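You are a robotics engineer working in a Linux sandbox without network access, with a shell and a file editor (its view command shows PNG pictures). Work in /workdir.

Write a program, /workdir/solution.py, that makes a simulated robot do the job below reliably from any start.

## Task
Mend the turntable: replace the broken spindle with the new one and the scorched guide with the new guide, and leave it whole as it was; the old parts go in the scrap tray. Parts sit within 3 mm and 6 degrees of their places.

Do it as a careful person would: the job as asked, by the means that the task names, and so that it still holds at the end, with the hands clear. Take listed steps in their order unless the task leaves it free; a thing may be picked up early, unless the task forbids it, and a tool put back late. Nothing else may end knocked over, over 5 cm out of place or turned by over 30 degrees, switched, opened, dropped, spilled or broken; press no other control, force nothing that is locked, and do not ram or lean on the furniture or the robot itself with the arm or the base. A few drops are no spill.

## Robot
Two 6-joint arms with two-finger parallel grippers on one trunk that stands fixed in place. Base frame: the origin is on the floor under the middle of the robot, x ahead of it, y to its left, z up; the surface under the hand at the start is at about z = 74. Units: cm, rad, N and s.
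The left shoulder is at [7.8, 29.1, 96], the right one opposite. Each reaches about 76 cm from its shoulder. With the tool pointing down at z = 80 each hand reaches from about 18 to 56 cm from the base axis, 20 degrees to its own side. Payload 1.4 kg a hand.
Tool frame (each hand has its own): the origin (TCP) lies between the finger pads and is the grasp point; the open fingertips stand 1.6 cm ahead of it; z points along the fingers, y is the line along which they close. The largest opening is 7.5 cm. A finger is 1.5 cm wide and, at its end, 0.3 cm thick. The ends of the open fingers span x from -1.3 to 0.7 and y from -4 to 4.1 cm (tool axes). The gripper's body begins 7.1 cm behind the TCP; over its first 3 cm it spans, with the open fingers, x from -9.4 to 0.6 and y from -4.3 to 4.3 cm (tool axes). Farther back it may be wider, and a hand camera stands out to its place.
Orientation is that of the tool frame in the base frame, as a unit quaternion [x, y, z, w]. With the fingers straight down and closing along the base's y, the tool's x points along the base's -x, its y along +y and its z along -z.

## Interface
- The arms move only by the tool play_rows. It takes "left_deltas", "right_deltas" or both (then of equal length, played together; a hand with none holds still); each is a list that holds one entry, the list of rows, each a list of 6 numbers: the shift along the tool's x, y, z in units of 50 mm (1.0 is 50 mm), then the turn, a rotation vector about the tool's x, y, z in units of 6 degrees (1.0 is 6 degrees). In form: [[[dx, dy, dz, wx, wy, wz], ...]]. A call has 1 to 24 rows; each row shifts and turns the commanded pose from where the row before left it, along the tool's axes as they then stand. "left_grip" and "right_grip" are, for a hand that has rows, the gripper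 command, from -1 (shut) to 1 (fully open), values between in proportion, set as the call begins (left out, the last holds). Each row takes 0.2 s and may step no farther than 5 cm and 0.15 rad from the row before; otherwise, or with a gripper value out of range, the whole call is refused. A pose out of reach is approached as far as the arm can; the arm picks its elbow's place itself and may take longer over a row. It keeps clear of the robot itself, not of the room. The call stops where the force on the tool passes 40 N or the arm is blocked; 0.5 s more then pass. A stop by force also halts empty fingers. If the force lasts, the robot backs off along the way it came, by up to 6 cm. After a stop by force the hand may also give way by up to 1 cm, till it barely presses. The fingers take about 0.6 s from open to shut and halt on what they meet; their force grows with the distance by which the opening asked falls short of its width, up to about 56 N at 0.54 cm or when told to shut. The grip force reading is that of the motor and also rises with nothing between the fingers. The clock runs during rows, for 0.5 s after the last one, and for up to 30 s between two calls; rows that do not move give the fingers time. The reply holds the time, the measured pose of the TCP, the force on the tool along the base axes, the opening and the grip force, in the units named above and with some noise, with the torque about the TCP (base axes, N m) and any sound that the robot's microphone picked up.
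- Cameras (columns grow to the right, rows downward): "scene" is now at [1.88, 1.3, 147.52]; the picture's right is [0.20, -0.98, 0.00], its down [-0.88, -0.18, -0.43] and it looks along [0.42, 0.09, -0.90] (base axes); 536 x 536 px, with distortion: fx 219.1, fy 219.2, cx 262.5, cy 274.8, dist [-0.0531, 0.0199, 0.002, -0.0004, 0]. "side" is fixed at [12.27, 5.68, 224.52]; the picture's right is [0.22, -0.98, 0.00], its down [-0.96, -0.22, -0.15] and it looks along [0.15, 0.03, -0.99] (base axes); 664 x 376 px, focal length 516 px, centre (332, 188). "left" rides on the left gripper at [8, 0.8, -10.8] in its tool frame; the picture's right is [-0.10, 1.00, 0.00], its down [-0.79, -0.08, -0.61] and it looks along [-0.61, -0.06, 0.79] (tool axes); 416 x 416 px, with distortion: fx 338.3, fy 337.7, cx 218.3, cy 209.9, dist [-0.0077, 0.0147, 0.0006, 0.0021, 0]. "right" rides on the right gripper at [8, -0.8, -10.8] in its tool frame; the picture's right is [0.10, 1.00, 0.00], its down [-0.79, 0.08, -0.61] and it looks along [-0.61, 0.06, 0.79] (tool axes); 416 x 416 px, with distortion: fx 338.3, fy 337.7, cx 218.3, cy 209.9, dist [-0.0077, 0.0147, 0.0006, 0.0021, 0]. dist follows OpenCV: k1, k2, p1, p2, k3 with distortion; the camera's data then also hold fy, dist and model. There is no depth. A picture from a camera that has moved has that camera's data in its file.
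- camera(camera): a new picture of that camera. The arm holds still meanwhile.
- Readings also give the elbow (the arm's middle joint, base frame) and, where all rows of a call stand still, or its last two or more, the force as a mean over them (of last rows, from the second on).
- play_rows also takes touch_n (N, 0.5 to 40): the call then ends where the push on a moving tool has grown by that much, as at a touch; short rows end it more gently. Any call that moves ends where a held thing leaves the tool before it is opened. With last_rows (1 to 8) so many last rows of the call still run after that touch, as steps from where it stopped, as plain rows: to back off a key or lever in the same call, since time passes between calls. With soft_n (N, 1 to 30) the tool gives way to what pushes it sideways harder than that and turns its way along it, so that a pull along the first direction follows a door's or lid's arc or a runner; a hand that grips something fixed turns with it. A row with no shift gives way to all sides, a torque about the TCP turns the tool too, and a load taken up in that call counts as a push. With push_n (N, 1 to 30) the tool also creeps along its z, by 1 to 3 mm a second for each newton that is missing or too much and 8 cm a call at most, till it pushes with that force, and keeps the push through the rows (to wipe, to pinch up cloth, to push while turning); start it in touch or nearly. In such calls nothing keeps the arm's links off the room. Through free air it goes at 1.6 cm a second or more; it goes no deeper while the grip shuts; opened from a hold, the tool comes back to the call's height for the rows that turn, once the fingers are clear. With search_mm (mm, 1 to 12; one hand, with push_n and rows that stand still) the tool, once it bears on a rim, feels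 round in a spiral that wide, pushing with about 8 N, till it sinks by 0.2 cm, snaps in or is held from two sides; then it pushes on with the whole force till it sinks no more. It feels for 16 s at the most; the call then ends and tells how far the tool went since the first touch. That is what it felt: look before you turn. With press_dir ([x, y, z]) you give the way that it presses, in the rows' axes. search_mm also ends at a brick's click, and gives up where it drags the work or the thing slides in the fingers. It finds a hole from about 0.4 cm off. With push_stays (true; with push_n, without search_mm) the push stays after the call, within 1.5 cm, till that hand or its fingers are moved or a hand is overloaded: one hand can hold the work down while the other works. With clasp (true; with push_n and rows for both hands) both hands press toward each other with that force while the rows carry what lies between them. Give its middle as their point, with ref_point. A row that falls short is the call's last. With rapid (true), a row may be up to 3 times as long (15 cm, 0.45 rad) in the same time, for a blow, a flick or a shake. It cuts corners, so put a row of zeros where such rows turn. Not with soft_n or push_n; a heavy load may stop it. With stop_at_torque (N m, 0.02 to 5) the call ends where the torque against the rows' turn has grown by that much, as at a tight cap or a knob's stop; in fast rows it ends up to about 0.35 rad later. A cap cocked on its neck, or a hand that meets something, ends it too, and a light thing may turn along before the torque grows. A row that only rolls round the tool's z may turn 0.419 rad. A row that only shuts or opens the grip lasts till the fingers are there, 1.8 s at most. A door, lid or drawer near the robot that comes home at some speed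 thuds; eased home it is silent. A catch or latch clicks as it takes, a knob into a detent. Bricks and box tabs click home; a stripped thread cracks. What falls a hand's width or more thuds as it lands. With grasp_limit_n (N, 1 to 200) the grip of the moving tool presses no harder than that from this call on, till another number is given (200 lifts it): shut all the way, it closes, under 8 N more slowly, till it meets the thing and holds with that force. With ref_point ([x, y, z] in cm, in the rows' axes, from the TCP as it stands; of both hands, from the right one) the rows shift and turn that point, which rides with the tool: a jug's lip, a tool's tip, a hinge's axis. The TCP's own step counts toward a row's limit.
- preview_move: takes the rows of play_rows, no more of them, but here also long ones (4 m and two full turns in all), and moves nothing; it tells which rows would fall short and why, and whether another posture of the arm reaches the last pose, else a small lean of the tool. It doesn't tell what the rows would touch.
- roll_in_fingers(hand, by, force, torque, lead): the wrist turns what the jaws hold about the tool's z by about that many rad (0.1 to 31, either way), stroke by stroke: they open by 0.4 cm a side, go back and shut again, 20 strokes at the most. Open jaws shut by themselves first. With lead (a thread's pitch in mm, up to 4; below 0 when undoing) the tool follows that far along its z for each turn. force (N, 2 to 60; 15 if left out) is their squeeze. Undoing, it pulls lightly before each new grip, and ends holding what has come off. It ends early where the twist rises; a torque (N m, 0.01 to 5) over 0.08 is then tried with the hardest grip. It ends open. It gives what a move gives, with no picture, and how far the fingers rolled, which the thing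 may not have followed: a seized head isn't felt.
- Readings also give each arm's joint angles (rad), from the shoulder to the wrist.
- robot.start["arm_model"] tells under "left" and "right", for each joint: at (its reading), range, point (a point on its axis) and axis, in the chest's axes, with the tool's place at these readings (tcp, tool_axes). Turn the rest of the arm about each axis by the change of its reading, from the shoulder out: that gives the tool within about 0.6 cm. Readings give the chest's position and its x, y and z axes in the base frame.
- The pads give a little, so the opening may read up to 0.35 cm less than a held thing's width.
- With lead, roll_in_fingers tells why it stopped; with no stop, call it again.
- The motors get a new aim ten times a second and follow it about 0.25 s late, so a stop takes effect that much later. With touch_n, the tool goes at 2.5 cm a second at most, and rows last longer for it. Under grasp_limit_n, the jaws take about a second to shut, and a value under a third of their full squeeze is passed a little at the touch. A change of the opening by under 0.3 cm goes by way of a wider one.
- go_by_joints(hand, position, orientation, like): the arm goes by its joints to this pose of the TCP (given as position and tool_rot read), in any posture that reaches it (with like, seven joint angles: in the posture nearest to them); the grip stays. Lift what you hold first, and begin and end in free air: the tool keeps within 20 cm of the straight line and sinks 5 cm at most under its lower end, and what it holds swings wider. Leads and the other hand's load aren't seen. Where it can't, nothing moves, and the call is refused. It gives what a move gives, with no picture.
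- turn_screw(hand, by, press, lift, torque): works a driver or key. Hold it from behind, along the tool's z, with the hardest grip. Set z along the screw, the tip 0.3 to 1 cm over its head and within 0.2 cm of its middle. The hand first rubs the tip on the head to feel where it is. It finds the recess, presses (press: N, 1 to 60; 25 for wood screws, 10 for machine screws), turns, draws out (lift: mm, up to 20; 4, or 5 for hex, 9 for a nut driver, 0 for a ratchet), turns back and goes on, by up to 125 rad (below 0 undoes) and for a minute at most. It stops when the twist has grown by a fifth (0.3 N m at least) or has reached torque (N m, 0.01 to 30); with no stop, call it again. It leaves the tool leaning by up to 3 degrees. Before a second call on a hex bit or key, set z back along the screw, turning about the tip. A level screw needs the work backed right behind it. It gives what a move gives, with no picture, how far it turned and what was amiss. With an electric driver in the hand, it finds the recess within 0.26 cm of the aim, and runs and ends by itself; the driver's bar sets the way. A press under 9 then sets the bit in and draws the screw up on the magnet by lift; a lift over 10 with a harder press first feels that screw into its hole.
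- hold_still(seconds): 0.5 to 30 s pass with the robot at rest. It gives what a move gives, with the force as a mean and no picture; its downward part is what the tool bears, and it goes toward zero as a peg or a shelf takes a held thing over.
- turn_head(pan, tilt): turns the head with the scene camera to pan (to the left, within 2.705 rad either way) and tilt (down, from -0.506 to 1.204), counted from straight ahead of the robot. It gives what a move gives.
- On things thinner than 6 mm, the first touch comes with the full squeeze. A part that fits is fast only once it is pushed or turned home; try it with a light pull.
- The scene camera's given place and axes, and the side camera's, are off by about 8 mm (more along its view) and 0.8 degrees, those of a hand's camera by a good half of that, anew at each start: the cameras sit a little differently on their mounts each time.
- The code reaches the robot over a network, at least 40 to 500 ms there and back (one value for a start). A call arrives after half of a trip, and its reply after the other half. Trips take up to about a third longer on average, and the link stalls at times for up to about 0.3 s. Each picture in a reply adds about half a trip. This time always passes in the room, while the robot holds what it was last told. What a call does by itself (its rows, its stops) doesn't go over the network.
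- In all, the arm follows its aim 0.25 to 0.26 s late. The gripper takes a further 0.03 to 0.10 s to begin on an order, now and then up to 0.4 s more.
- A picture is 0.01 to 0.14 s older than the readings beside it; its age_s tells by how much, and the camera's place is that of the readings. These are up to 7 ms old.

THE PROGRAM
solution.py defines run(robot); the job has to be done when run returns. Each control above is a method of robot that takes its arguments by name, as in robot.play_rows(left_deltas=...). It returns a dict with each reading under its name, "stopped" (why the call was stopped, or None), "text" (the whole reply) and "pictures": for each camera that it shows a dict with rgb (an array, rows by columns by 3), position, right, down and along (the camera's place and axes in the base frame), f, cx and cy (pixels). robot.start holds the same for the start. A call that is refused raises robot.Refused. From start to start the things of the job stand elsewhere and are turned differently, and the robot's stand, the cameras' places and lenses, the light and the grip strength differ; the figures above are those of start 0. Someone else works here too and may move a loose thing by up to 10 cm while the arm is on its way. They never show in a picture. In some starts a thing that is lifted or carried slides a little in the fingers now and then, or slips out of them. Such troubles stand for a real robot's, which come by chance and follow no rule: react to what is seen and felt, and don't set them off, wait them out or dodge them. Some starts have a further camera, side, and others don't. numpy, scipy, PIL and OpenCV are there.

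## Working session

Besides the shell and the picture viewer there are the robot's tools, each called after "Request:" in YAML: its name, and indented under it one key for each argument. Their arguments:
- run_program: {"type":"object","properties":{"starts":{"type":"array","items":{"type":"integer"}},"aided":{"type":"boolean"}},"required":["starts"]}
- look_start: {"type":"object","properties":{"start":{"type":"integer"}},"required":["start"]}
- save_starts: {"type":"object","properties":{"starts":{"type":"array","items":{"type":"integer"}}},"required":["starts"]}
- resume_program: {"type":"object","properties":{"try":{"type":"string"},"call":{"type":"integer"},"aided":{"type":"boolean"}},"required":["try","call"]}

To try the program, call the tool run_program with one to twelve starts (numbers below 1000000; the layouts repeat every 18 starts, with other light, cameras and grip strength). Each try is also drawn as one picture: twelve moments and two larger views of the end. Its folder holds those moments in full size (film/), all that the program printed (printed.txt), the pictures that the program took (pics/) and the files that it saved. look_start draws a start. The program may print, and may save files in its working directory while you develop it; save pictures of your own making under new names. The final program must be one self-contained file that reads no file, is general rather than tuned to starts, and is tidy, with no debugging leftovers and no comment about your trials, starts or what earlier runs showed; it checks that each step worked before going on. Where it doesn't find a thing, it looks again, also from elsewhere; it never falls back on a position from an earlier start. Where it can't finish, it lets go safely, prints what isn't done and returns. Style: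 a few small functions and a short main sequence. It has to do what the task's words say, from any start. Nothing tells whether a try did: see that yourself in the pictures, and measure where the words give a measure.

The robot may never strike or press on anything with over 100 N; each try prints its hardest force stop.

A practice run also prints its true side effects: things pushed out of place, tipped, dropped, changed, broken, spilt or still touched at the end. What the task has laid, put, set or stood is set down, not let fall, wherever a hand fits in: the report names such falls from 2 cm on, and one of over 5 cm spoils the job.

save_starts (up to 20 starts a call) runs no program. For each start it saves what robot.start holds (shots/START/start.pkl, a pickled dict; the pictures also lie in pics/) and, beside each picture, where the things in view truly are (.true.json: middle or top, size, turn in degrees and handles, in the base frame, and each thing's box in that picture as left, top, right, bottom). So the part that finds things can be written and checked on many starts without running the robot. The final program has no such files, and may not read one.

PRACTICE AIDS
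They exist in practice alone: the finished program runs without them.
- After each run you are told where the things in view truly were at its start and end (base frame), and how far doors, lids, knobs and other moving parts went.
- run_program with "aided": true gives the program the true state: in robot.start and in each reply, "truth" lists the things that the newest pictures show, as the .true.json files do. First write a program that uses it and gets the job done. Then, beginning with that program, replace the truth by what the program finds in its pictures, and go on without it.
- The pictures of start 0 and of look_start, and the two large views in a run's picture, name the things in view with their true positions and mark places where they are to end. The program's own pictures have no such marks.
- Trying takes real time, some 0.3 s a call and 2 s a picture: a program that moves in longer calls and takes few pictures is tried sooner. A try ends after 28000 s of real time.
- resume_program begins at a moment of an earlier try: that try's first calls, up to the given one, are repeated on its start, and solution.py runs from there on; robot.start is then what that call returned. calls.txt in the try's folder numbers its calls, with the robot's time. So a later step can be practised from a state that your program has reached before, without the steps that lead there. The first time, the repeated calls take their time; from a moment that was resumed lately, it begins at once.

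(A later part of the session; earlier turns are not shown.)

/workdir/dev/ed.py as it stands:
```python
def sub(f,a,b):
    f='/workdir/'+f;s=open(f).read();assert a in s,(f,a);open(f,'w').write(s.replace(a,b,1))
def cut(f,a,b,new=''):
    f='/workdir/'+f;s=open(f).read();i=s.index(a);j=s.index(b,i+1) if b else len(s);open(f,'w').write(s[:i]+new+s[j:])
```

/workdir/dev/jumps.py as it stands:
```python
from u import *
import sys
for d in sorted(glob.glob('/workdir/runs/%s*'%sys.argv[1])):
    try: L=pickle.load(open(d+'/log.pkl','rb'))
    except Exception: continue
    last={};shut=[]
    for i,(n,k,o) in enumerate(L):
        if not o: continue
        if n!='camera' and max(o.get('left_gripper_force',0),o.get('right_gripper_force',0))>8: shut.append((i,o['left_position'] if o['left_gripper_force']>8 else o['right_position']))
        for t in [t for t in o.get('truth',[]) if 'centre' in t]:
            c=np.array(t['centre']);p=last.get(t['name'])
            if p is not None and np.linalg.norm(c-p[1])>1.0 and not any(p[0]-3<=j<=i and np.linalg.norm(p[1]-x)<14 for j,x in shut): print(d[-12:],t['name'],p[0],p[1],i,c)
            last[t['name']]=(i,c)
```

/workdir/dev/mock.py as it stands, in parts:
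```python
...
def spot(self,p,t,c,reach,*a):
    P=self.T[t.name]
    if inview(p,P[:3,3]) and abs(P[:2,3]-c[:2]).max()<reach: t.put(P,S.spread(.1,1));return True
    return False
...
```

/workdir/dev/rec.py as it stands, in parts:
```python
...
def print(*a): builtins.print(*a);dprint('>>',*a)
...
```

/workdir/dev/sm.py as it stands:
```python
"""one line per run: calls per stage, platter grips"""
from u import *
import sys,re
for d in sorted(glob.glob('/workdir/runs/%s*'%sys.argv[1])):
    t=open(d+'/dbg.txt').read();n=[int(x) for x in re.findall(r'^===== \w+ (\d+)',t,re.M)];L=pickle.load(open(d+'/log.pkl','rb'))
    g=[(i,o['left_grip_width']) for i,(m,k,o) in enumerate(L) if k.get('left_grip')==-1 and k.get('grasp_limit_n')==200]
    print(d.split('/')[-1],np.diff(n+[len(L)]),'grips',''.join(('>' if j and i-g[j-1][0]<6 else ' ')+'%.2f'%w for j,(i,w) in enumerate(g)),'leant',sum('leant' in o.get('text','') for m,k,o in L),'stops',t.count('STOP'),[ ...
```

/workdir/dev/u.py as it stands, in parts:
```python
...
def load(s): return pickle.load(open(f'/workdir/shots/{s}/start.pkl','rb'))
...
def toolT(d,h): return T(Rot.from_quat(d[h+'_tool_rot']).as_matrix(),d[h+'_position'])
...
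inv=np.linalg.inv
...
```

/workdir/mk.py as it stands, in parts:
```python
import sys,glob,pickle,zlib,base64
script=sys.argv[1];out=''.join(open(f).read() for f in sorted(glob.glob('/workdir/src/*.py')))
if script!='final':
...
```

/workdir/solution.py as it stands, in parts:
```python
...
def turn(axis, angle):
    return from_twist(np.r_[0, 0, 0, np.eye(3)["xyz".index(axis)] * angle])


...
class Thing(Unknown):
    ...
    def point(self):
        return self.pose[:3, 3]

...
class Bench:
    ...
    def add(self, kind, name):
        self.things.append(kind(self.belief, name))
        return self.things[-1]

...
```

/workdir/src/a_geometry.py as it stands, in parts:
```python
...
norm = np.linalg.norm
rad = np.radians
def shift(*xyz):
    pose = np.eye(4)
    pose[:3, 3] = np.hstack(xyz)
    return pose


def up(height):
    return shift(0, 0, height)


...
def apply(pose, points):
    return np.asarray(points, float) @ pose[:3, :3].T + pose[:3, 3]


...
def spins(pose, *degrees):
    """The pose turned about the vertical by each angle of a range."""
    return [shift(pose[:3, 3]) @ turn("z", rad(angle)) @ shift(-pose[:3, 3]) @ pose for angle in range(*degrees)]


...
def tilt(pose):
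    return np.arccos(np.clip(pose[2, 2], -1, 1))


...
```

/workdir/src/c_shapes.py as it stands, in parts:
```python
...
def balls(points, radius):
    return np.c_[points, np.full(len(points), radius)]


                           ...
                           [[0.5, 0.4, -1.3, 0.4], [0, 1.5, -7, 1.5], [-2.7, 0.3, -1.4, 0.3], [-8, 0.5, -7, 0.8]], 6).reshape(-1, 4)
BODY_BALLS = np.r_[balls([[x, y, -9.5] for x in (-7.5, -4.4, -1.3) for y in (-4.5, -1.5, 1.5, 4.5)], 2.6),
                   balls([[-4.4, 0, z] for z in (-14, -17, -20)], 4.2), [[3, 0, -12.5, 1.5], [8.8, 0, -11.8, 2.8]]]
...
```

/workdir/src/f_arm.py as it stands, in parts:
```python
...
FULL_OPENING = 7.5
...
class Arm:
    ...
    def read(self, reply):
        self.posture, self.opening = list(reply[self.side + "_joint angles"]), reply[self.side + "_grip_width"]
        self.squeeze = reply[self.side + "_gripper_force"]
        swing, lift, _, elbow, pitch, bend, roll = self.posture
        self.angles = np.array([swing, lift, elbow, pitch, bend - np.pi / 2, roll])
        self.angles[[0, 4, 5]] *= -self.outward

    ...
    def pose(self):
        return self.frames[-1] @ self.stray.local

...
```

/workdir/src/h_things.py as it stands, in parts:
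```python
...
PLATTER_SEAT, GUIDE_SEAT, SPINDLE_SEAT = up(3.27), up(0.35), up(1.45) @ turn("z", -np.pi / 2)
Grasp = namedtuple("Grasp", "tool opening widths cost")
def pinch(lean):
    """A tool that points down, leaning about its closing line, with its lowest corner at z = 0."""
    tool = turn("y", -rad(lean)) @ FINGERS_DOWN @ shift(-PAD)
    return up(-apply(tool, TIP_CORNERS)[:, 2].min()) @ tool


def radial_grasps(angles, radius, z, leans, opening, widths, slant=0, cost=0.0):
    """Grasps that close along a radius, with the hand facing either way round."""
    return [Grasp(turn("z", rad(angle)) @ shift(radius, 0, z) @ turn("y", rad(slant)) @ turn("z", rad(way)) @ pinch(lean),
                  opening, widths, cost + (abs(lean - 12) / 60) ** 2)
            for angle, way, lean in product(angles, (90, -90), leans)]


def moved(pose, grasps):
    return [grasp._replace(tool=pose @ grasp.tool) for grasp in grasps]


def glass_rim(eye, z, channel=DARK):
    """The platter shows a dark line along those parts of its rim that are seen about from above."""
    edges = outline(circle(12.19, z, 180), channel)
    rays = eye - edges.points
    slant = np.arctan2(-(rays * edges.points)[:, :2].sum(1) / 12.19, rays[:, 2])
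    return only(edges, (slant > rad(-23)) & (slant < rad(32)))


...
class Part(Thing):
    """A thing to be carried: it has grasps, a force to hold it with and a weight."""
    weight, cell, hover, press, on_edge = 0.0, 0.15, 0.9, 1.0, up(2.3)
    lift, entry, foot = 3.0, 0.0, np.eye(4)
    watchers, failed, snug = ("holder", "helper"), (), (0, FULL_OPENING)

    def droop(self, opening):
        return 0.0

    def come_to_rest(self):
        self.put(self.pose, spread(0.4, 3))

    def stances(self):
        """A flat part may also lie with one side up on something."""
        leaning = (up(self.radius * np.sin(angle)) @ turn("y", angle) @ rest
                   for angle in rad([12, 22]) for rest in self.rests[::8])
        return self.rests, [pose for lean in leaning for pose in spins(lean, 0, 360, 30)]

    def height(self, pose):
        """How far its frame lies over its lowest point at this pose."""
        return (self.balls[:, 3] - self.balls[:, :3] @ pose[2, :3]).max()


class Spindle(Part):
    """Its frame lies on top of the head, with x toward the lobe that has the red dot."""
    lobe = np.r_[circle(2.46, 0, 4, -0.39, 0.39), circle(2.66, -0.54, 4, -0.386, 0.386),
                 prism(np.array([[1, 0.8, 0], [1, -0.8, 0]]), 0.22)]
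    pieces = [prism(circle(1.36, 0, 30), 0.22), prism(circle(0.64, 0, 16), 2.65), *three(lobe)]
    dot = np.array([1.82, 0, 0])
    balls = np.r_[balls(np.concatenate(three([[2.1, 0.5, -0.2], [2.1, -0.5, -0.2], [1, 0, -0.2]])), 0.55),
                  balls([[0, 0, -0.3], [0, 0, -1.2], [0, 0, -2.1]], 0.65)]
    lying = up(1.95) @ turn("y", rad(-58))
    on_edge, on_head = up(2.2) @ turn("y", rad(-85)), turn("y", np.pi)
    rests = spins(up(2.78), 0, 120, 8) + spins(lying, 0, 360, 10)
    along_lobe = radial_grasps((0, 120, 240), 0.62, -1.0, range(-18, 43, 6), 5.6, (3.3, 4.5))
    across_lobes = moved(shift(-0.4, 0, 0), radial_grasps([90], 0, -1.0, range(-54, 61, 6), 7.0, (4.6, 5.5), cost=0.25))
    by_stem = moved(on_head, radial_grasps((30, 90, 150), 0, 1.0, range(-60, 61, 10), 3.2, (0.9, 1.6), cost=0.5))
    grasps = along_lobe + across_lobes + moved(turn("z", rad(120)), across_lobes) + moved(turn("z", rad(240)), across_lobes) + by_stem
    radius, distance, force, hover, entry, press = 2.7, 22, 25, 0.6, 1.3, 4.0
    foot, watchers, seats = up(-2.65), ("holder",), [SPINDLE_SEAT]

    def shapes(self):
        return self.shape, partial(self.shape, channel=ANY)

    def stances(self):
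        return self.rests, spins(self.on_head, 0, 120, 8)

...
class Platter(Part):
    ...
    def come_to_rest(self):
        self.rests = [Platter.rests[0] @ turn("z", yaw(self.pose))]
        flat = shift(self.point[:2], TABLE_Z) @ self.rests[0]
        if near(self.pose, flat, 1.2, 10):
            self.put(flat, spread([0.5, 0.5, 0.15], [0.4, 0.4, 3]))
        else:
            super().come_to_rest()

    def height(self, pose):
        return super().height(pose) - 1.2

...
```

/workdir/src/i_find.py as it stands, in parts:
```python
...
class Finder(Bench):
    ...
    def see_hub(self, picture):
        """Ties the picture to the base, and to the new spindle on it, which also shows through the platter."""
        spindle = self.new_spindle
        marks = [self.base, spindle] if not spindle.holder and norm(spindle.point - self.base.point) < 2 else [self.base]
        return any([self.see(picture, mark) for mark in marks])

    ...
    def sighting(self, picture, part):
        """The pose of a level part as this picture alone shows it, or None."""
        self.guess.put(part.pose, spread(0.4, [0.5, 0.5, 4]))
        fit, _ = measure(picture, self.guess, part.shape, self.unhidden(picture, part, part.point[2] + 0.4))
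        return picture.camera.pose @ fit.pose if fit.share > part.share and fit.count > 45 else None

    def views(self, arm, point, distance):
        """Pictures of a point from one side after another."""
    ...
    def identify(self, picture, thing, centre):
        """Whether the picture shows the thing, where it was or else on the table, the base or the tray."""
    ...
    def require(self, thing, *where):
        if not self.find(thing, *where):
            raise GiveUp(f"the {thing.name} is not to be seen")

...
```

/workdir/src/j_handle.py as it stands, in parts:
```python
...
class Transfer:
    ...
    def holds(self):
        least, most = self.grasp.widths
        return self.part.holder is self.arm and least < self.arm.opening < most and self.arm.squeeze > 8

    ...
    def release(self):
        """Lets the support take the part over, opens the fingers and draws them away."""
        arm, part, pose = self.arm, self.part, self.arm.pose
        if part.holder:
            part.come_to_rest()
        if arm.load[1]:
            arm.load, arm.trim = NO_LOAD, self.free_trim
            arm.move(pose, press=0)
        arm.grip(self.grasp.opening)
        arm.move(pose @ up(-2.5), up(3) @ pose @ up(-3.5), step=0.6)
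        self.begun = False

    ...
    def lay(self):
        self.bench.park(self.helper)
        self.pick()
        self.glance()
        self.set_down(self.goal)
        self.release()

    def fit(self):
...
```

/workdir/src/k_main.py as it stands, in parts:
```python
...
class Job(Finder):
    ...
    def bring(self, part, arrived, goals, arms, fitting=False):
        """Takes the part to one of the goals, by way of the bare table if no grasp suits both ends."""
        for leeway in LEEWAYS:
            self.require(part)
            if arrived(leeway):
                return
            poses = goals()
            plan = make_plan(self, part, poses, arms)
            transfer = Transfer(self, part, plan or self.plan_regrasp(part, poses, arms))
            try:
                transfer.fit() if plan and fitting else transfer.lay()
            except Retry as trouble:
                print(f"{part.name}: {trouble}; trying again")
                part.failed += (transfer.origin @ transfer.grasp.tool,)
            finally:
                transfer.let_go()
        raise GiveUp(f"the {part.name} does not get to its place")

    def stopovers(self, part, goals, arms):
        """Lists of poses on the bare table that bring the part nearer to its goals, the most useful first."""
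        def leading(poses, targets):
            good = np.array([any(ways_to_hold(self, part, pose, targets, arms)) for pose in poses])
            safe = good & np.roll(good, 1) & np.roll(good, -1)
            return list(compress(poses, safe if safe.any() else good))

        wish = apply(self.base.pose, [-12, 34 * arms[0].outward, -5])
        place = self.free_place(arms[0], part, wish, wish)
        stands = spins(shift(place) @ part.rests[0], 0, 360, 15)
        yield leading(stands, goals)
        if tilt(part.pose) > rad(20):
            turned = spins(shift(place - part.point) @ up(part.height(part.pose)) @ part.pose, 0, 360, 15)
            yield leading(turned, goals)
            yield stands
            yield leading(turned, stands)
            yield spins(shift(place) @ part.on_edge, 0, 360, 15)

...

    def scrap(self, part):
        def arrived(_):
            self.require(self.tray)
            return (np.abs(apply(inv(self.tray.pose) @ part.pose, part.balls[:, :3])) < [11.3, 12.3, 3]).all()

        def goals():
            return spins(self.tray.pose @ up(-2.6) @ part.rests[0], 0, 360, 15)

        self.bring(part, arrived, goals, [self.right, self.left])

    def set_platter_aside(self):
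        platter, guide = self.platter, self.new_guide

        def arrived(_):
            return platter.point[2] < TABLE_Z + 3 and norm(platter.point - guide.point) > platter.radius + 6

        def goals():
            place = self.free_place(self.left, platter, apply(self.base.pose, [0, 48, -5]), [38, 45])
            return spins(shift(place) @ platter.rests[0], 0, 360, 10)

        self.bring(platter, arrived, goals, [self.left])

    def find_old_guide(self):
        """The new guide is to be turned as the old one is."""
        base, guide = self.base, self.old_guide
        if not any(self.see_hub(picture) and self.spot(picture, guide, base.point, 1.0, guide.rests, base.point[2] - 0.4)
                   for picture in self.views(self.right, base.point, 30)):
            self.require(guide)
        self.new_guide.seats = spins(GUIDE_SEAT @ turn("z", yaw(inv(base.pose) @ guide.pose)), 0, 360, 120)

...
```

```bash
cd /workdir/dev; python sm.py 043; grep -H MISFIT ../runs/043*/dbg.txt | sed 's/.*043_//; s/dbg.txt:>> MISFIT//'; cat > fl.py <<'E'
"""the calls before each retry"""
from u import *
import re,sys
for d in sum((sorted(glob.glob('/workdir/runs/%s*'%a)) for a in sys.argv[1:]),[]):
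    T=open(d+'/dbg.txt').read()
    if 'trying again' not in T: continue
    L=pickle.load(open(d+'/log.pkl','rb'))
    for m in re.finditer(r'^>> (.*?): (.*); trying again',T,re.M):
        i,h=re.findall(r'^#(\d+) t\d+ (.)',T[:m.start()],re.M)[-1];i=int(i);h={'l':'left','r':'right'}[h];print(d[-11:],m[1],m[2])
        for j in range(i-4,i+4):
            n,k,o=L[j];t=[t for t in o.get('truth',[]) if t['name']==m[1]]
            if n=='play_rows':print('  ',j,len(k.get(h+'_deltas',[[]])[0]),'g%.2f'%k[h+'_grip'] if h+'_grip' in k else '',np.round(o[h+'_position'],1),'w',o[h+'_grip_width'],o[h+'_gripper_force'],'Fz',o[h+'_contact_force'][2],(t[0]['centre'],t[0]['tilt']) if t else '',(o.get('stopped') or '')[20:90],o.get('heard') or '')
E
python fl.py 043
```

```text
043_start20 [40 64  3 65 92 52 11  2] grips  1.08>0.50 1.18>0.47 0.65 leant 0 stops 1 ['pop', 'snap']
043_start21 [ 39  36   3  66  79 120  11   2] grips  1.04>0.45 0.54 0.57 0.44>0.52 leant 0 stops 0 ['pop', 'snap']
043_start22 [ 39  34   3  70 105 386  12   2] grips  1.04>0.39 0.48 0.53 0.50 0.50 0.42>0.53 0.53 leant 0 stops 1 ['pop', 'snap']
043_start23 [40 35  3 70 76 55 11  2] grips  0.46>0.53 0.86>0.56 leant 0 stops 0 ['pop', 'snap']
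043_start26 [ 40  32   3  64 119  41  11   2] grips  0.53 0.53 leant 0 stops 0 ['pop', 'snap']
043_start27 [ 40  80   3  80 134  80  11   2] grips  0.46>0.42>0.88>0.46 0.41>0.41>0.41>0.41>0.41 0.53 0.51 leant 0 stops 3 ['pop', 'snap']
043_start32 [39 36  3 70 76 47 11  2] grips  0.40>0.80>0.40 0.48 leant 0 stops 0 ['pop', 'snap']
043_start34 [43 29  3 75 74 42 11  2] grips  0.48 0.41>0.48 leant 0 stops 0 ['pop', 'snap']
043_start36 [ 45  94   3 114 134  63  11   2] grips  0.41>0.44>0.44>0.63 0.41>0.93>0.67 0.52 0.41>0.52 leant 0 stops 3 ['pop', 'snap']
start20/ [0.2  0.11] [[48.1, 2.8, 81.1], [48.0, 2.9, 79.2]]
start21/ [0.26 0.12] [[43.2, 2.8, 81.1], [43.1, 3.0, 79.2]]
start21/ [0.25 0.12] [[43.0, 3.2, 81.1], [43.0, 3.0, 79.2]]
start21/ [0.11 0.02] [[43.1, 3.0, 81.1], [42.9, 2.9, 79.2]]
start22/ [inf inf] [[47.8, -6.9, 81.1], [47.8, -7.1, 79.2]]
start22/ [0.41 0.17] [[48.0, -6.6, 81.1], [47.9, -6.9, 79.2]]
start22/ [0.06 0.27] [[48.0, -7.0, 81.1], [47.8, -6.9, 79.2]]
start22/ [0.2  0.21] [[47.9, -6.9, 81.1], [47.9, -6.8, 79.2]]
start23/ [0.2  0.08] [[32.8, -1.9, 81.1], [33.0, -2.0, 79.2]]
start26/ [0.07 0.1 ] [[37.9, -7.0, 81.1], [37.9, -7.0, 79.2]]
start27/ [0.39 0.17] [[43.3, -7.2, 81.1], [43.1, -7.0, 79.2]]
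start27/ [0.1  0.06] [[43.0, -6.9, 81.1], [43.0, -7.0, 79.2]]
start32/ [0.12 0.1 ] [[43.1, 3.1, 81.1], [43.1, 3.0, 79.2]]
start34/ [0.12 0.06] [[37.8, 13.0, 81.1], [38.0, 13.0, 79.2]]
start36/ [0.14 0.12] [[37.9, 7.9, 81.1], [37.9, 8.0, 79.2]]
043_start20 glass platter it is not between the fingers
   62 2 g-1.00 [38.6 10.6 82. ] w 0.5 59.2 Fz 0.6 ([47.9, 3.0, 81.2], 2)  
   63 18  [38.8 10.5 84.4] w 0.5 59.8 Fz -4.6 ([48.1, 3.2, 83.1], 1)  
   64 9  [38.8 10.4 86.1] w 0.5 59.8 Fz -5.1 ([48.1, 3.1, 84.9], 1)  
   65 24  [41.6 17.5 89.6] w 0.0 45.7 Fz -0.1 ([50.1, 4.8, 81.4], 6) ft hand): the held thing left the tool; the commanded pose is now the  
   66 2  [41.6 17.6 89.6] w 0.0 45.2 Fz -0.7 ([50.1, 4.8, 81.4], 6)  
   67 2 g-0.36 [41.7 17.6 89.6] w 2.39 0.0 Fz -0.6 ([50.1, 4.8, 81.4], 6)  
   69 18  [39.3 18.2 95. ] w 2.39 0.1 Fz -1.6 ([50.1, 4.8, 81.4], 6)  
043_start22 scorched guide it is not between the fingers
   163 13  [43.9  0.2 84.1] w 0.42 32.8 Fz 0.4 ([47.9, -7.0, 81.7], 0)  
   164 1  [43.9  0.2 84.1] w 0.42 33.0 Fz -1.5 ([47.9, -7.0, 81.7], 0)  
   166 24  [ 47.5 -15.3  86. ] w 0.0 40.5 Fz -1.3 ([49.1, -15.5, 80.7], 3) ight hand): the held thing left the tool; the commanded pose is now th 
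   167 2  [ 47.5 -14.9  86. ] w 0.0 41.1 Fz -1.3 ([49.1, -15.5, 80.7], 3)  
   168 2 g-0.49 [ 47.6 -14.9  86.2] w 1.9 0.1 Fz -0.9 ([49.1, -15.5, 80.7], 3)  
   170 16  [ 46.9 -15.3  92.3] w 1.9 0.1 Fz -1.5 ([49.1, -15.5, 80.7], 3)  
043_start22 new guide it is not between the fingers
   541 1  [42.6 -2.8 83.1] w 1.9 0.0 Fz 0.2 ([47.7, -6.8, 79.2], 0)  
   543 9  [42.4 -3.2 81.5] w 1.9 0.0 Fz -0.7 ([47.7, -6.8, 79.2], 0)  
   544 5  [42.4 -3.2 81.4] w 1.9 0.1 Fz -0.2 ([47.7, -6.8, 79.2], 0)  
   545 5  [42.5 -3.4 81.5] w 1.9 0.2 Fz -0.5 ([47.7, -6.8, 79.2], 0)  
   546 2 g-1.00 [42.5 -3.4 81.5] w 0.06 0.1 Fz -0.3 ([48.0, -6.9, 79.4], 3)  
   547 2 g-0.49 [42.5 -3.4 81.5] w 1.88 0.1 Fz -1.2 ([48.5, -7.4, 79.4], 3)  
   548 17  [43.1 -3.  87.9] w 1.88 0.0 Fz 1.6 ([48.1, -7.2, 79.2], 0)  
043_start27 glass platter it is not between the fingers
   69 23  [37.   3.4 84.8] w 0.46 58.4 Fz -4.5 ([43.0, -6.5, 83.1], 1)  
   70 9  [36.8  3.1 86.6] w 0.46 58.1 Fz -5.2 ([42.6, -6.9, 84.9], 1)  
   71 24  [34.1 33.4 86.7] w 0.58 58.1 Fz -5.1 ([41.5, 24.9, 80.0], 26)  
   72 22  [34.9 33.  87.8] w 0.0 44.6 Fz 1.1 ([44.2, 20.9, 76.1], 4) ft hand): the held thing left the tool; the commanded pose is now the  
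   73 2  [34.9 33.  87.8] w 0.0 44.1 Fz 0.8 ([44.2, 20.9, 76.1], 4)  
   74 2 g-0.36 [34.9 33.  87.8] w 2.4 0.0 Fz -0.4 ([44.2, 20.9, 76.1], 4)  
   76 19  [32.9 33.8 93.6] w 2.4 0.1 Fz -0.7 ([44.2, 20.9, 76.1], 4)  
043_start27 new guide it is not between the fingers
   262 12  [47.7 28.6 79.1] w 0.29 30.1 Fz -1.5 ([48.6, 21.5, 77.4], 1)  
   263 1  [47.7 28.6 79. ] w 0.29 29.9 Fz -0.5 ([48.6, 21.5, 77.4], 1)  
   265 24  [44.1 14.4 85.7] w 0.03 0.0 Fz 0.2 ([47.1, 18.7, 74.7], 0) eft hand): the held thing left the tool; the commanded pose is now the 
   266 2  [44.2 14.7 85.7] w 0.03 0.1 Fz -0.3 ([47.1, 18.7, 74.7], 0)  
   267 2 g-0.49 [44.2 14.7 85.6] w 1.94 0.2 Fz -0.5 ([47.1, 18.7, 74.7], 0)  
   269 16  [43.6 14.5 92. ] w 1.94 0.0 Fz -2.1 ([47.1, 18.7, 74.7], 0)  
043_start27 new guide it is not between the fingers
   284 8  [43.4 25.  76.3] w 1.94 0.1 Fz 0.2 ([47.1, 18.7, 74.7], 0)  
   285 2 g-1.00 [43.4 25.  76.3] w 0.29 30.4 Fz 0.2 ([47.1, 18.7, 74.7], 0)  
   286 12  [43.5 25.  79.2] w 0.0 44.8 Fz 0.5 ([47.0, 18.9, 74.7], 0) eft hand): the held thing left the tool; the commanded pose is now the 
   287 2  [43.5 25.  79.2] w 0.0 44.1 Fz 0.6 ([47.0, 18.9, 74.7], 0)  
   288 2 g-0.49 [43.5 25.  79.2] w 1.9 0.2 Fz -0.6 ([47.0, 18.9, 74.7], 0)  
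   290 16  [42.9 24.7 85.7] w 1.9 0.1 Fz -1.5 ([47.0, 18.9, 74.7], 0)  
043_start36 glass platter it is not between the fingers
   74 4  [36.2 20.3 81.4] w 2.44 0.2 Fz 1.7 ([38.1, 7.9, 81.1], 0)  
   75 4  [36.2 20.3 81.4] w 2.44 0.5 Fz 1.0 ([38.1, 7.9, 81.1], 0)  
   76 2 g-1.00 [36.3 19.8 81.7] w 0.63 55.8 Fz 1.1 ([38.2, 7.9, 81.1], 0)  
   77 18  [37.  18.6 86.7] w 0.0 38.5 Fz 1.9 ([38.1, 6.0, 81.4], 6) eft hand): the held thing left the tool; the commanded pose is now the 
   78 2  [37.  18.6 86.6] w 0.0 38.4 Fz 1.8 ([38.1, 6.0, 81.4], 6)  
   79 2 g-0.36 [37.  18.6 86.6] w 2.41 0.0 Fz 0.7 ([38.1, 6.0, 81.4], 6)  
   81 19  [35.9 20.2 92.4] w 2.41 0.1 Fz -0.4 ([38.1, 6.0, 81.4], 6)  
043_start36 new guide it is not between the fingers
   313 12  [32.8 48.  79.1] w 0.3 28.9 Fz -0.6 ([32.3, 41.1, 77.5], 0)  
   314 1  [32.8 48.  79.1] w 0.3 28.7 Fz -1.1 ([32.3, 41.1, 77.5], 0)  
   316 24  [34.2 46.5 86.3] w 0.0 0.1 Fz 0.4 ([32.8, 42.1, 74.7], 0) ft hand): the held thing left the tool; the commanded pose is now the  
   317 2  [34.2 46.7 86.3] w 0.0 0.0 Fz -0.7 ([32.8, 42.1, 74.7], 0)  
   318 2 g-0.49 [34.2 46.7 86.3] w 1.89 0.0 Fz 0.8 ([32.8, 42.1, 74.7], 0)  
   320 17  [33.5 46.5 92.6] w 1.89 0.0 Fz -1.5 ([32.8, 42.1, 74.7], 0)  
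043_start36 glass platter it is not between the fingers
   402 4  [19.5 67.6 78.2] w 2.41 0.0 Fz 0.3 ([30.7, 63.1, 75.2], 0)  
   403 8  [20.3 67.3 76.5] w 2.41 0.0 Fz 1.0 ([30.7, 63.1, 75.2], 0)  
   404 2 g-1.00 [20.3 67.4 76.5] w 0.52 55.7 Fz 0.2 ([30.6, 62.9, 75.4], 1)  
   405 14  [22.  67.1 81.4] w 0.0 42.9 Fz 0.8 ([31.8, 62.6, 75.2], 0) eft hand): the held thing left the tool; the commanded pose is now the 
   406 2  [22.  67.1 81.4] w 0.0 43.2 Fz -0.2 ([31.8, 62.6, 75.2], 0)  
   407 2 g-0.36 [22.  67.1 81.4] w 2.41 0.1 Fz -0.3 ([31.8, 62.6, 75.2], 0)  
   409 16  [19.8 67.  87.3] w 2.41 0.1 Fz -1.2 ([31.8, 62.6, 75.2], 0)  
```

```bash
cd /workdir/dev; python jumps.py 043 | grep -v wheel | head -20; cat > sl.py <<'E'
"""true place of the held thing in the tool frame, call by call"""
from u import *
import sys
for d in sum((sorted(glob.glob('/workdir/runs/%s*'%a)) for a in sys.argv[1:]),[]):
    L=pickle.load(open(d+'/log.pkl','rb'));held={};print(d[-11:])
    for i,(n,k,o) in enumerate(L):
        if n!='play_rows': continue
        for h in ('left','right'):
            if h+'_deltas' not in k: continue
            T_=toolT(o,h);P={t['name']:(inv(T_)@np.r_[t['centre'],1])[:3] for t in o['truth'] if t['name'] in ('glass platter','new guide','scorched guide','new spindle','broken spindle')}
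            if h+'_grip' in k:
                if h in held and len(held[h][2])>1: print('  ',held[h][3],held[h][0],' '.join(held[h][2][:9]))
                held.pop(h,0)
                if k[h+'_grip']==-1:
                    key={200:'platter',25:'spindle',30:'guide'}[k['grasp_limit_n']];c=[x for x in P if key in x]
                    if c: nm=min(c,key=lambda x:np.linalg.norm(P[x]));held[h]=[nm,P[nm],[],i]
            elif h in held and len(k[h+'_deltas'][0])>2 and held[h][0] in P:
                e=P[held[h][0]]-held[h][1];held[h][1]=P[held[h][0]];held[h][2].append('.' if abs(e).max()<.25 else '(%.1f %.1f %.1f)'%tuple(e))
E
python sl.py 043
```

```text
/043_start27 new guide 70 [44.1 22.2 74.7] 71 [42.7 25.2 74.7]
/043_start27 new guide 71 [42.7 25.2 74.7] 72 [48.3 22.1 74.7]
043_start20
   62 glass platter (-0.1 0.3 0.1) . (6.8 3.7 7.6)
   92 glass platter . . (0.2 -0.3 0.0) . . . .
   123 broken spindle . (-0.4 -0.4 -0.1) . . .
   153 new spindle . . . . . . .
   188 scorched guide . (-0.5 -0.4 0.0) . . .
   228 new guide . . . . . . . . .
   278 glass platter (-0.2 0.4 0.4) . (-0.2 -0.2 -0.3) . . . . . .
043_start21
   62 glass platter (-0.2 0.3 0.2) . (0.4 -1.0 -0.3) (0.2 -0.4 0.1) . . (0.0 -0.4 -0.1)
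   93 broken spindle . (0.1 1.1 -0.5) . . .
   122 new spindle . (-0.7 -1.0 0.5) . . . . . .
   159 scorched guide (0.1 0.0 0.6) (-0.4 1.0 0.1) . . (-0.3 -0.1 -0.7)
   198 new guide . (-0.0 0.6 0.3) . . . . . . .
   235 glass platter . . (-0.1 0.3 -0.1) (-0.4 0.9 0.4) . . . . .
   277 glass platter . . . . . . . . .
   317 glass platter . . . . . . .
043_start22
   61 glass platter (0.1 0.3 0.2) . (0.6 -1.4 -0.7) (-0.2 -0.9 -0.3) . . .
   92 broken spindle . (-0.2 0.8 -0.4) . . .
   121 new spindle . (0.2 -0.7 0.2) . . . . . . .
   162 scorched guide . (-1.2 7.4 3.1)
   187 scorched guide . (-0.0 0.6 0.1) . .
   226 new guide . (-0.4 0.7 0.7) . . . . . . .
   264 glass platter (0.0 0.3 0.0) . (0.2 1.2 0.5) (0.1 2.7 3.1) (0.2 1.1 1.0) (0.2 0.3 0.1) . (-0.1 -0.5 -0.4) .
   336 glass platter (-0.0 0.3 0.2) . (0.5 -1.4 -0.7) (-0.6 -1.1 -0.7) . . (-0.0 -0.2 -0.3)
   372 new guide . . . . . . . . .
   414 glass platter . . (0.1 1.3 0.4) (-0.3 1.3 1.5) . . . . .
   457 glass platter . . . . . . . . (-0.0 -0.4 -0.3)
   505 glass platter (0.2 0.3 0.2) . (0.4 -1.6 -1.0) (-0.3 -0.9 -0.3) . (-0.2 -0.1 -0.3) .
   564 new guide . . . . . . . .
   599 glass platter . . (0.2 1.1 0.4) (-0.6 0.8 0.3) . . . . .
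043_start23
   62 glass platter . . (-0.6 -1.1 0.1) (0.3 -0.8 0.4) . . .
   95 broken spindle . (-0.1 0.3 -0.2) . . .
   124 new spindle . (-0.4 -0.1 0.0) . . . . . . .
   163 scorched guide . . . . .
   202 new guide . (0.2 0.9 0.5) (-0.3 0.3 0.5) . . . . . .
   243 glass platter (-0.1 0.3 0.1) . (-0.2 0.7 -0.4) (0.5 1.1 -0.1) . . . . .
043_start26
   59 glass platter (0.0 0.3 0.1) . (0.1 -0.3 -0.2) . . . . (0.0 -0.3 -0.0)
   89 broken spindle . (0.2 1.0 -0.3) . . .
   119 new spindle . (-0.0 -0.8 0.1) . . . . .
   153 scorched guide . (0.1 1.1 -0.1) . . .
   191 new guide . . . . . . . . .
   235 new guide . . . . . . . . .
   269 glass platter . . . (-0.0 0.4 0.2) . . . . .
043_start27
   68 glass platter (0.0 0.3 0.3) . (1.4 2.6 4.4) (2.2 -0.1 6.5)
   109 glass platter (-0.1 0.5 0.5) . (-0.3 -0.4 0.1) . . .
   140 broken spindle . (0.3 1.7 -0.6) . . .
   170 new spindle . (1.4 -1.4 -0.0) . . . . . . .
   220 scorched guide . (0.1 1.7 -0.0) . . .
   261 new guide . (-0.5 10.5 10.3)
   307 new guide . (0.5 -0.6 -0.0) (-0.2 -0.3 0.1) . . . . . .
   349 glass platter . . . (0.1 0.9 0.6) . . . . .
   391 glass platter . . . . . . . . .
043_start32
   62 glass platter (-0.2 0.3 0.2) . (0.3 0.9 0.5) (0.5 0.3 0.6) . . .
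   95 broken spindle . (-0.3 0.6 -0.3) . . .
   123 new spindle . (1.1 0.0 0.1) (0.1 1.3 0.2) . . . . . .
   166 scorched guide . (-0.7 0.5 -0.1) . . (-0.1 -0.1 -0.4)
   206 new guide . (-0.4 -0.4 -0.2) . . .
   237 glass platter . . (-0.5 -0.4 -0.5) (-0.2 -1.0 -0.4) . . . . .
043_start34
   60 glass platter (0.0 0.3 0.0) . (0.3 -0.5 0.0) . . . (-0.1 -0.3 -0.1)
   92 broken spindle . (-1.0 1.5 -0.4) . . .
   126 new spindle . (-0.4 -0.4 -0.4) . . . . . . .
   165 scorched guide (1.4 -0.3 0.5) (1.5 0.7 -0.7) . . (-0.3 0.2 -0.7)
   205 new guide . (0.3 0.3 0.0) . . . .
   241 glass platter (-0.0 0.5 0.1) . (-0.4 -0.2 -0.2) . . . . . .
043_start36
   126 glass platter (-0.3 0.1 0.5) . (-0.0 0.8 0.0) (-0.1 0.5 -0.0) . . (-0.0 -0.4 -0.3)
   159 broken spindle . (-0.1 -0.0 -0.3) . . .
   187 new spindle . (-0.3 -0.1 0.2) . . . . . . .
   274 scorched guide . (-0.0 0.0 -0.3) . . .
   312 new guide . (2.9 2.4 9.5)
   336 new guide . (0.5 -0.5 -0.4) (0.3 0.2 0.0) . . . .
   368 new guide . . . . . . . . .
   426 glass platter (0.0 0.3 -0.0) . (0.3 -0.5 -0.2) (0.4 -0.6 0.1) . . . . .
```

```bash
cd /workdir/dev; grep -B22 "MISFIT \[inf" ../runs/043_start22/dbg.txt | grep sight | cut -c1-150;  awk '/^#5(3[0-9]|4[0-8]) |pic 5[34][0-9] /' ../runs/043_start22/dbg.txt | cut -c1-170
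```

```text
   sight 309 new spindle 0.93/100 [ 0.19 -0.    1.41] yaw -90.4 tilt 1.1
   sight 309 glass platter 0.99/69 [-0.15  0.2   3.25] yaw -0.3 tilt 0.7
   sight 309 new guide 0.64/105 [-0.3   0.06  0.82] yaw 75.5 tilt 0.7
   sight 312 new spindle 0.60/62 NONE
   sight 312 glass platter 1.00/51 [-0.13  0.32  3.18] yaw -0.3 tilt 0.6
   sight 312 new guide 0.77/129 [-0.2   0.2   0.87] yaw 76.6 tilt 0.9
   sight 315 new spindle 0.64/65 [ 0.19 -0.11  1.41] yaw -91.1 tilt 1.2
   sight 315 glass platter 1.00/54 [-0.16  0.31  3.23] yaw -0.3 tilt 0.6
   sight 315 new guide 0.75/122 [-0.23  0.17  0.84] yaw 75.9 tilt 0.9
   sight 318 new spindle 0.58/65 NONE
   sight 318 glass platter 1.00/56 [-0.11  0.28  3.18] yaw -0.3 tilt 0.5
   sight 318 new guide 0.81/129 [-0.17  0.15  0.81] yaw 76.2 tilt 0.7
#530 t1150 r to [ 41.1 -21.6 103.2] err [-0.15  0.13  0.08] [0.  0.  0.1] trim 13 Fz -2.4 w 1.88   
   pic 532 r base OK* 0.85/104 chi 1 [47.16 -7.42 79.02] yaw 0.3 tilt 0.2  
   pic 532 r new spindle OK 0.75/77 chi 2 [47.24 -7.39 80.59] yaw -90.1 tilt 1.3 rel [0.09 0.03 1.57] TRUE [48.0, -7.2, 79.0] -90.0 0
#535 t1163 l to [41.9 -1.7 85.3] err [0.08 0.22 0.33] [ 0.1 -0.2 -0. ] trim 17 Fz 0.0 w 1.9   
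   pic 537 l new guide OK 0.92/55 chi 5 [46.88 -7.19 79.37] yaw 79.7 tilt 0.4 rel [-0.29  0.23  0.35] TRUE [47.7, -6.8, 79.2] -40.0 0
#538 t1167 l to [41.6 -2.1 82.6] err [0.2  0.41 0.22] [ 0.1 -0.1  0.1] trim 16 Fz -1.1 w 1.9   
#539 t1169 l to [41.6 -2.1 82.6] err [0.33 0.16 0.35] [-0.2 -0.5  0.3] trim 16 Fz -1.0 w 1.9   
#540 t1171 l to [41.6 -2.1 82.6] err [0.01 0.15 0.15] [ 0.  -0.1  0.1] trim 14 Fz -0.6 w 1.9   
   pic 542 l new guide OK 0.92/48 chi 3 [46.87 -7.19 79.38] yaw 79.7 tilt 0.3 rel [-0.29  0.23  0.36] TRUE [47.7, -6.8, 79.2] -40.0 0
#543 t1176 l to [41.4 -2.4 80.8] err [0.08 0.2  0.19] [-0.  -0.1  0.3] trim 12 Fz -0.7 w 1.9   
#544 t1178 l to [41.4 -2.4 80.8] err [0.06 0.21 0.15] [ 0.1 -0.   0.3] trim 11 Fz -0.2 w 1.9   
#545 t1179 l to [41.4 -2.4 80.8] err [ 0.12 -0.02  0.16] [-0.2 -0.1  0. ] trim 12 Fz -0.5 w 1.9   
#548 t1187 l to [41.9 -1.8 87.4] err [ 0.08 -0.24  0.04] [ 0.1  0.1 -0.3] trim 33 Fz 1.6 w 1.88   
```

```bash
cd /workdir/dev; cat > e.py <<'E'
from ed import *
sub('src/i_find.py','if fit.share > part.share and fit.count > 45 else None','if fit.share > part.share - 0.1 and fit.count > 45 else None')
cut('src/k_main.py','    def scrap(self','    def set_platter_aside','''    def scrap(self, part):
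        """A part that has fallen into the tray is taken up again and set down."""
        def arrived(_):
            self.require(self.tray)
            inside = np.abs(apply(inv(self.tray.pose) @ part.pose, part.balls[:, :3])) < [11.3, 12.3, 3]
            return inside.all() and not part.fallen

        def goals():
            floor = self.tray.pose @ up(-2.6)
            return spins(part.lying_at(floor[:3, 3]) if tilt(part.pose) > rad(40) else floor @ part.rests[0], 0, 360, 15)

        self.bring(part, arrived, goals, [self.right, self.left])

''')
sub('src/k_main.py','turned = spins(shift(place - part.point) @ up(part.height(part.pose)) @ part.pose, 0, 360, 15)','turned = spins(part.lying_at(place), 0, 360, 15)')
sub('src/h_things.py','''        return (self.balls[:, 3] - self.balls[:, :3] @ pose[2, :3]).max()
''','''        return (self.balls[:, 3] - self.balls[:, :3] @ pose[2, :3]).max()

    def lying_at(self, place):
        """Its pose if it lay at another place as it does now."""
        return shift(place - self.point) @ up(self.height(self.pose)) @ self.pose
''')
sub('src/h_things.py','''    watchers, failed, snug = ("holder", "helper"), (), (0, FULL_OPENING)
''','''    watchers, snug = ("holder", "helper"), (0, FULL_OPENING)
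    failed, fallen = (), False
''')
sub('src/j_handle.py','''        if part.holder:
            part.come_to_rest()''','''        if part.holder:
            part.fallen = not self.holds()
            part.come_to_rest()''')
E
python e.py; cd ..; cat src/0_head.py; sed -n 1,40p src/c_shapes.py; cat src/d_kinematics.py; awk 'length>120{print FILENAME":"FNR": "$0}' src/*.py; python -m pyflakes --version; python -m pycodestyle --version
```

```text
from collections import namedtuple
from contextlib import suppress
from functools import lru_cache, partial
from itertools import chain, compress, cycle, islice, product

import cv2
import numpy as np
from scipy.spatial.distance import cdist
from scipy.spatial.transform import Rotation

# ---------------------------------------------------------------- shapes

TABLE_Z = 74.0
FINGER_OUTLINE = np.array([[0.69, 2.16, -4.7], [0.69, 0.75, -1.32], [0.68, 0.27, 1.39], [0.66, 0.01, 1.38],
                           [-0.39, 0.0, 1.38], [-1.69, 0.01, 0.01], [-3.06, 0.1, -1.54]])
FINGER_HULLS = (np.r_[FINGER_OUTLINE[1:6], [[0.7, 0, -1.3]]],
                np.array([[0.7, 0.75, -1.3], [0.7, 0, -1.3], [-1.7, 0, 0], [0.7, 2.6, -5.6], [0.7, 2.6, -7.5],
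                          [0.7, 0, -7.5], [-6, 0.1, -4.3], [-9, 0.3, -7.5]]))
PALM_HULL = np.array([[x, y, z] for x in (-9.4, 1.0) for y in (-9, 9) for z in (-6.3, -10)])


def finger_outline(opening):
    path = FINGER_OUTLINE + [0, opening / 2, 0]
    return joined(outline(path[::-1], BRIGHT, 0.12), outline(path * [1, -1, 1], BRIGHT, 0.12))


def prism(points, depth):
    return np.r_[points, points - depth * UP]


def three(piece):
    return [apply(turn("z", rad(angle)), piece) for angle in (0, 120, 240)]


def blank(mask, picture, points, margin=3):
    """Clears the part of the mask that the hull of the points (camera frame) covers."""
    hull = cv2.convexHull(np.round(picture.pixels(points)).astype(np.int32))
    cv2.fillConvexPoly(mask, hull, 0)
    cv2.polylines(mask, [hull], True, 0, 2 * margin + 1)


def blank_hand(mask, picture, tool, opening, margin=3):
    blank(mask, picture, apply(tool, PALM_HULL), margin)
    blank_fingers(mask, picture, tool, opening, margin)


def blank_fingers(mask, picture, tool, opening, margin):
    for hull in FINGER_HULLS:
        for side in (1, -1):
            blank(mask, picture, apply(tool, (hull + [0, opening / 2, 0]) * [1, side, 1]), margin)

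# ---------------------------------------------------------------- arm kinematics

SHOULDERS = {"left": np.array([6.0, 30.0, 96.0]), "right": np.array([6.0, -30.0, 96.0])}
JOINT_AXES = "zyyyxz"
LINKS = np.array([[2, 0, 0], [0, 0, 26.4], [-6, 0, 24.5], [0, 0, 7.4], [0, 0, 0], [4.4, 0, 16.63]])
LINK_WEIGHTS = np.array([0.0, 14.0, 10.0, 6.0, 3.0, 7.0])
JOINT_RANGES = np.array([[-2.5, -1.53, 0.6, -1.535, -1.53, -2.055], [2.5, 2.05, 3.05, 1.535, 1.53, 2.055]])


def joint_frames(angles):
    """The frames of the six joints and of the tool, seen from the shoulder."""
    frames = [np.eye(4)]
    for axis, angle, link in zip(JOINT_AXES, angles, LINKS):
        frames[-1] = frames[-1] @ turn(axis, angle)
        frames.append(frames[-1] @ shift(link))
    return np.array(frames)


def joint_angles(tool):
    """Joint angles for a tool pose seen from the shoulder; past its reach the arm comes out stretched."""
    wrist = apply(tool, -LINKS[5])
    swing = heading(wrist)
    x, y, z = (turn("z", -swing) @ tool)[:3, :3].T
    pitch = np.arctan2(z[0], z[2]) % (2 * np.pi)
    up = np.array([-np.cos(pitch), 0, np.sin(pitch)])
    out = norm(wrist[:2]) - LINKS[0, 0] - LINKS[3, 2] * np.sin(pitch)
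    high = wrist[2] - LINKS[3, 2] * np.cos(pitch)
    upper, lower, span = norm(LINKS[1]), norm(LINKS[2]), np.hypot(out, high)
    cosines = np.array([upper ** 2 + span ** 2 - lower ** 2, span ** 2 - upper ** 2 - lower ** 2])
    lift, bend = np.arccos(np.clip(cosines / (2 * upper * np.array([span, lower])), -1, 1))
    shoulder, elbow = np.arctan2(out, high) - lift, bend - np.arctan2(LINKS[2, 0], LINKS[2, 2])
    return np.array([swing, shoulder, elbow, pitch - shoulder - elbow, -np.arcsin(np.clip(z[1], -1, 1)),
                     np.arctan2(y @ up, -x @ up)])


def joint_room(angles):
    return min((angles - JOINT_RANGES[0]).min(), (JOINT_RANGES[1] - angles).min())


def joint_twists(frames):
    """The twist that each joint gives, as columns, in the frame in which the frames are given."""
    axes = frames[np.arange(6), :3, ["xyz".index(axis) for axis in JOINT_AXES]]
    return np.c_[np.cross(frames[:6, :3, 3], axes), axes].T


def weight_torques(frames, point, weight):
    """Joint torques (N m) from a weight (N) at a point."""
    return joint_twists(frames).T @ np.r_[-UP, np.cross(point, -UP)] * weight / 100


def own_torques(frames):
    middles = (frames[:-1, :3, 3] + frames[1:, :3, 3]) / 2
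    return sum(weight_torques(frames, middles[i], LINK_WEIGHTS[i]) * (np.arange(6) <= i) for i in range(6))
src/c_shapes.py:93: FINGER_BALLS = np.linspace([[0.6, 0.15, 1.25, 0.15], [0.5, 0.4, -1.3, 0.4], [-0.35, 0.15, 1.25, 0.15], [-2.7, 0.3, -1.4, 0.3]],
src/c_shapes.py:94:                            [[0.5, 0.4, -1.3, 0.4], [0, 1.5, -7, 1.5], [-2.7, 0.3, -1.4, 0.3], [-8, 0.5, -7, 0.8]], 6).reshape(-1, 4)
src/h_things.py:19:     return [Grasp(turn("z", rad(angle)) @ shift(radius, 0, z) @ turn("y", rad(slant)) @ turn("z", rad(way)) @ pinch(lean),
src/h_things.py:123:     grasps = along_lobe + across_lobes + moved(turn("z", rad(120)), across_lobes) + moved(turn("z", rad(240)), across_lobes) + by_stem
src/i_find.py:14:         self.base, self.tray, self.block = self.add(Base, "base"), self.add(Tray, "scrap tray"), self.add(Block, "drilled block")
src/i_find.py:30:         marks = [self.base, spindle] if not spindle.holder and norm(spindle.point - self.base.point) < 2 else [self.base]
src/i_find.py:97:             if any(self.identify(picture, thing, place) for picture in islice(self.views(looker, place, distance), 2 if count else 6)):
src/i_find.py:127:         for part, seat in ((self.platter, PLATTER_SEAT), (self.old_guide, GUIDE_SEAT), (self.old_spindle, SPINDLE_SEAT)):
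src/j_handle.py:59:     """Arms and grasps that suit both the pose and a goal: first those that leave the joints room and have not failed."""
src/k_main.py:79:             return spins(part.lying_at(floor[:3, 3]) if tilt(part.pose) > rad(40) else floor @ part.rests[0], 0, 360, 15)
src/k_main.py:98:         if not any(self.see_hub(picture) and self.spot(picture, guide, base.point, 1.0, guide.rests, base.point[2] - 0.4)
python3.13: No module named pyflakes
python3.13: No module named pycodestyle
```

```bash
cd /workdir/dev; cat > e.py <<'E'
from ed import *
cut('src/k_main.py','    def scrap(self','    def set_platter_aside','''    def in_tray(self, part):
        self.require(self.tray)
        return (np.abs(apply(inv(self.tray.pose) @ part.pose, part.balls[:, :3])) < [11.3, 12.3, 3]).all()

    def scrap(self, part):
        """A part that has fallen into the tray is taken up again and set down, if a hand fits in."""
        def goals():
            floor = self.tray.pose @ up(-2.6)
            rest = part.lying_at(floor[:3, 3]) if tilt(part.pose) > rad(40) else floor @ part.rests[0]
            return spins(rest, 0, 360, 15)

        self.bring(part, lambda _: self.in_tray(part), goals, [self.right, self.left])
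        if part.fallen:
            with suppress(GiveUp):
                self.bring(part, lambda _: self.in_tray(part) and not part.fallen, goals, [self.right, self.left])

''')
sub('src/k_main.py','''                transfer.fit() if plan and fitting else transfer.lay()
''','''                if plan and fitting:
                    transfer.fit()
                else:
                    transfer.lay()
''')
cut('src/k_main.py','''        base, guide = self.base, self.old_guide
''','''        self.new_guide.seats''','''        base, guide = self.base, self.old_guide
        pictures = filter(self.see_hub, self.views(self.right, base.point, 30))
        if not any(self.spot(picture, guide, base.point, 1, guide.rests, base.point[2] - 0.4) for picture in pictures):
            self.require(guide)
''')
cut('src/c_shapes.py','FINGER_BALLS = ','BODY_BALLS = ','''FINGER_EDGES = np.array([[[0.6, 0.15, 1.25, 0.15], [0.5, 0.4, -1.3, 0.4], [0, 1.5, -7, 1.5]],
                         [[-0.35, 0.15, 1.25, 0.15], [-2.7, 0.3, -1.4, 0.3], [-8, 0.5, -7, 0.8]]])
FINGER_BALLS = np.linspace(FINGER_EDGES[:, :-1], FINGER_EDGES[:, 1:], 6).reshape(-1, 4)
''')
cut('src/h_things.py','''    return [Grasp(turn("z", rad(angle))''','''def moved''','''    places = [turn("z", rad(angle)) @ shift(radius, 0, z) @ turn("y", rad(slant)) for angle in angles]
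    return [Grasp(place @ turn("z", rad(way)) @ pinch(lean), opening, widths, cost + (abs(lean - 12) / 60) ** 2)
            for place, way, lean in product(places, (90, -90), leans)]


''')
cut('src/h_things.py','def moved(','def glass_rim','''def moved(grasps, *poses):
    return [grasp._replace(tool=pose @ grasp.tool) for pose in poses for grasp in grasps]


''')
cut('src/h_things.py','    across_lobes = moved','    radius, distance, force, hover','''    across_lobes = radial_grasps([90], 0, -1.0, range(-54, 61, 6), 7.0, (4.6, 5.5), cost=0.25)
    by_stem = radial_grasps((30, 90, 150), 0, 1.0, range(-60, 61, 10), 3.2, (0.9, 1.6), cost=0.5)
    grasps = (along_lobe + moved(moved(across_lobes, shift(-0.4, 0, 0)), *spins(up(0), 0, 360, 120))
              + moved(by_stem, on_head))
''')
sub('src/i_find.py','''        self.base, self.tray, self.block = self.add(Base, "base"), self.add(Tray, "scrap tray"), self.add(Block, "drilled block")
        self.platter = self.add(Platter, "glass platter")
''','''        self.base, self.tray = self.add(Base, "base"), self.add(Tray, "scrap tray")
        self.block, self.platter = self.add(Block, "drilled block"), self.add(Platter, "glass platter")
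''')
sub('src/i_find.py','''        spindle = self.new_spindle
        marks = [self.base, spindle] if not spindle.holder and norm(spindle.point - self.base.point) < 2 else [self.base]
''','''        base, spindle = self.base, self.new_spindle
        marks = [base, spindle] if not spindle.holder and norm(spindle.point - base.point) < 2 else [base]
''')
sub('src/i_find.py','''            if any(self.identify(picture, thing, place) for picture in islice(self.views(looker, place, distance), 2 if count else 6)):
''','''            pictures = islice(self.views(looker, place, distance), 2 if count else 6)
            if any(self.identify(picture, thing, place) for picture in pictures):
''')
sub('src/i_find.py','''        for part, seat in ((self.platter, PLATTER_SEAT), (self.old_guide, GUIDE_SEAT), (self.old_spindle, SPINDLE_SEAT)):
''','''        seats = {self.platter: PLATTER_SEAT, self.old_guide: GUIDE_SEAT, self.old_spindle: SPINDLE_SEAT}
        for part, seat in seats.items():
''')
sub('src/j_handle.py','''"""Arms and grasps that suit both the pose and a goal: first those that leave the joints room and have not failed."""''','''"""Arms and grasps that suit the pose and a goal: first those that leave the joints room and have not failed."""''')
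s=open('/workdir/src/0_head.py').read()
open('/workdir/src/0_head.py','w').write('''"""Mends the turntable: platter off, old spindle and guide into the scrap tray, new ones in, platter back.

Things are found by fitting their outlines to the pictures of the hands' cameras. One Kalman filter keeps their
poses together with the errors of the arms' readings. Every step is checked by sight and repeated if need be.
"""
'''+s)
import glob,re
for f in sorted(glob.glob('/workdir/src/*.py')):
    s=open(f).read().strip('\n');open(f,'w').write(s+('\n' if 'k_main' in f else '\n\n\n'))
E
python e.py; cd ..; python mk.py final; awk 'length>120{print FILENAME":"FNR": "$0}' solution.py; cat > dev/unused.py <<'E'
import re,collections,ast
s=open('/workdir/solution.py').read();t=ast.parse(s)
load=collections.Counter([n.id for n in ast.walk(t) if isinstance(n,ast.Name) and isinstance(n.ctx,ast.Load)]+[n.attr for n in ast.walk(t) if isinstance(n,ast.Attribute) and isinstance(n.ctx,ast.Load)])
defs={n.name for n in ast.walk(t) if isinstance(n,(ast.FunctionDef,ast.ClassDef))}|{n.id for n in ast.walk(t) if isinstance(n,ast.Name) and isinstance(n.ctx,ast.Store)}|{n.attr for n in ast.walk(t) if isinstance(n,ast.Attribute) and isinstance(n.ctx,ast.Store)}|{a.asname or a.name for n in ast.walk(t) if isinstance(n,(ast.Import,ast.ImportFrom)) for a in n.names}
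print([d for d in defs if not load[d]],len(s.split('\n')))
E
python dev/unused.py; cd dev; timeout 300 python mock.py 9 10 | cut -c1-200; cd ..; python mk.py z0; df -h /workdir | tail -1; du -sh runs
```

```text
['_', 'run'] 1743
9 11s calls 179 pics 63 rows 1348 | gp:l o2 0.82/32 0.99/32 | bs:r o6 0.80/12 0.86/12 | ns:r o6 0.70/12 0.80/12 | sg:r o2 0.75/12 1.00/12 | ng:l o2 1.10/12 0.64/12 v74 | gp:l o2 0.99/32 0.82/32 v100 |
10 26s calls 216 pics 73 rows 1619 | gp:l o2 0.56/32 0.52/32 | bs:r o6 0.62/42 0.85/42 | ns:r o7 0.87/4 0.95/4 | ns:r o7 0.51/40 0.62/18 | ns:r o6 0.40/36 0.40/36 | sg:r o2 0.54/36 1.14/36 | ng:l o2 0
/dev/vda        252G  6.1G   76G   8% /
4.4G	runs
```

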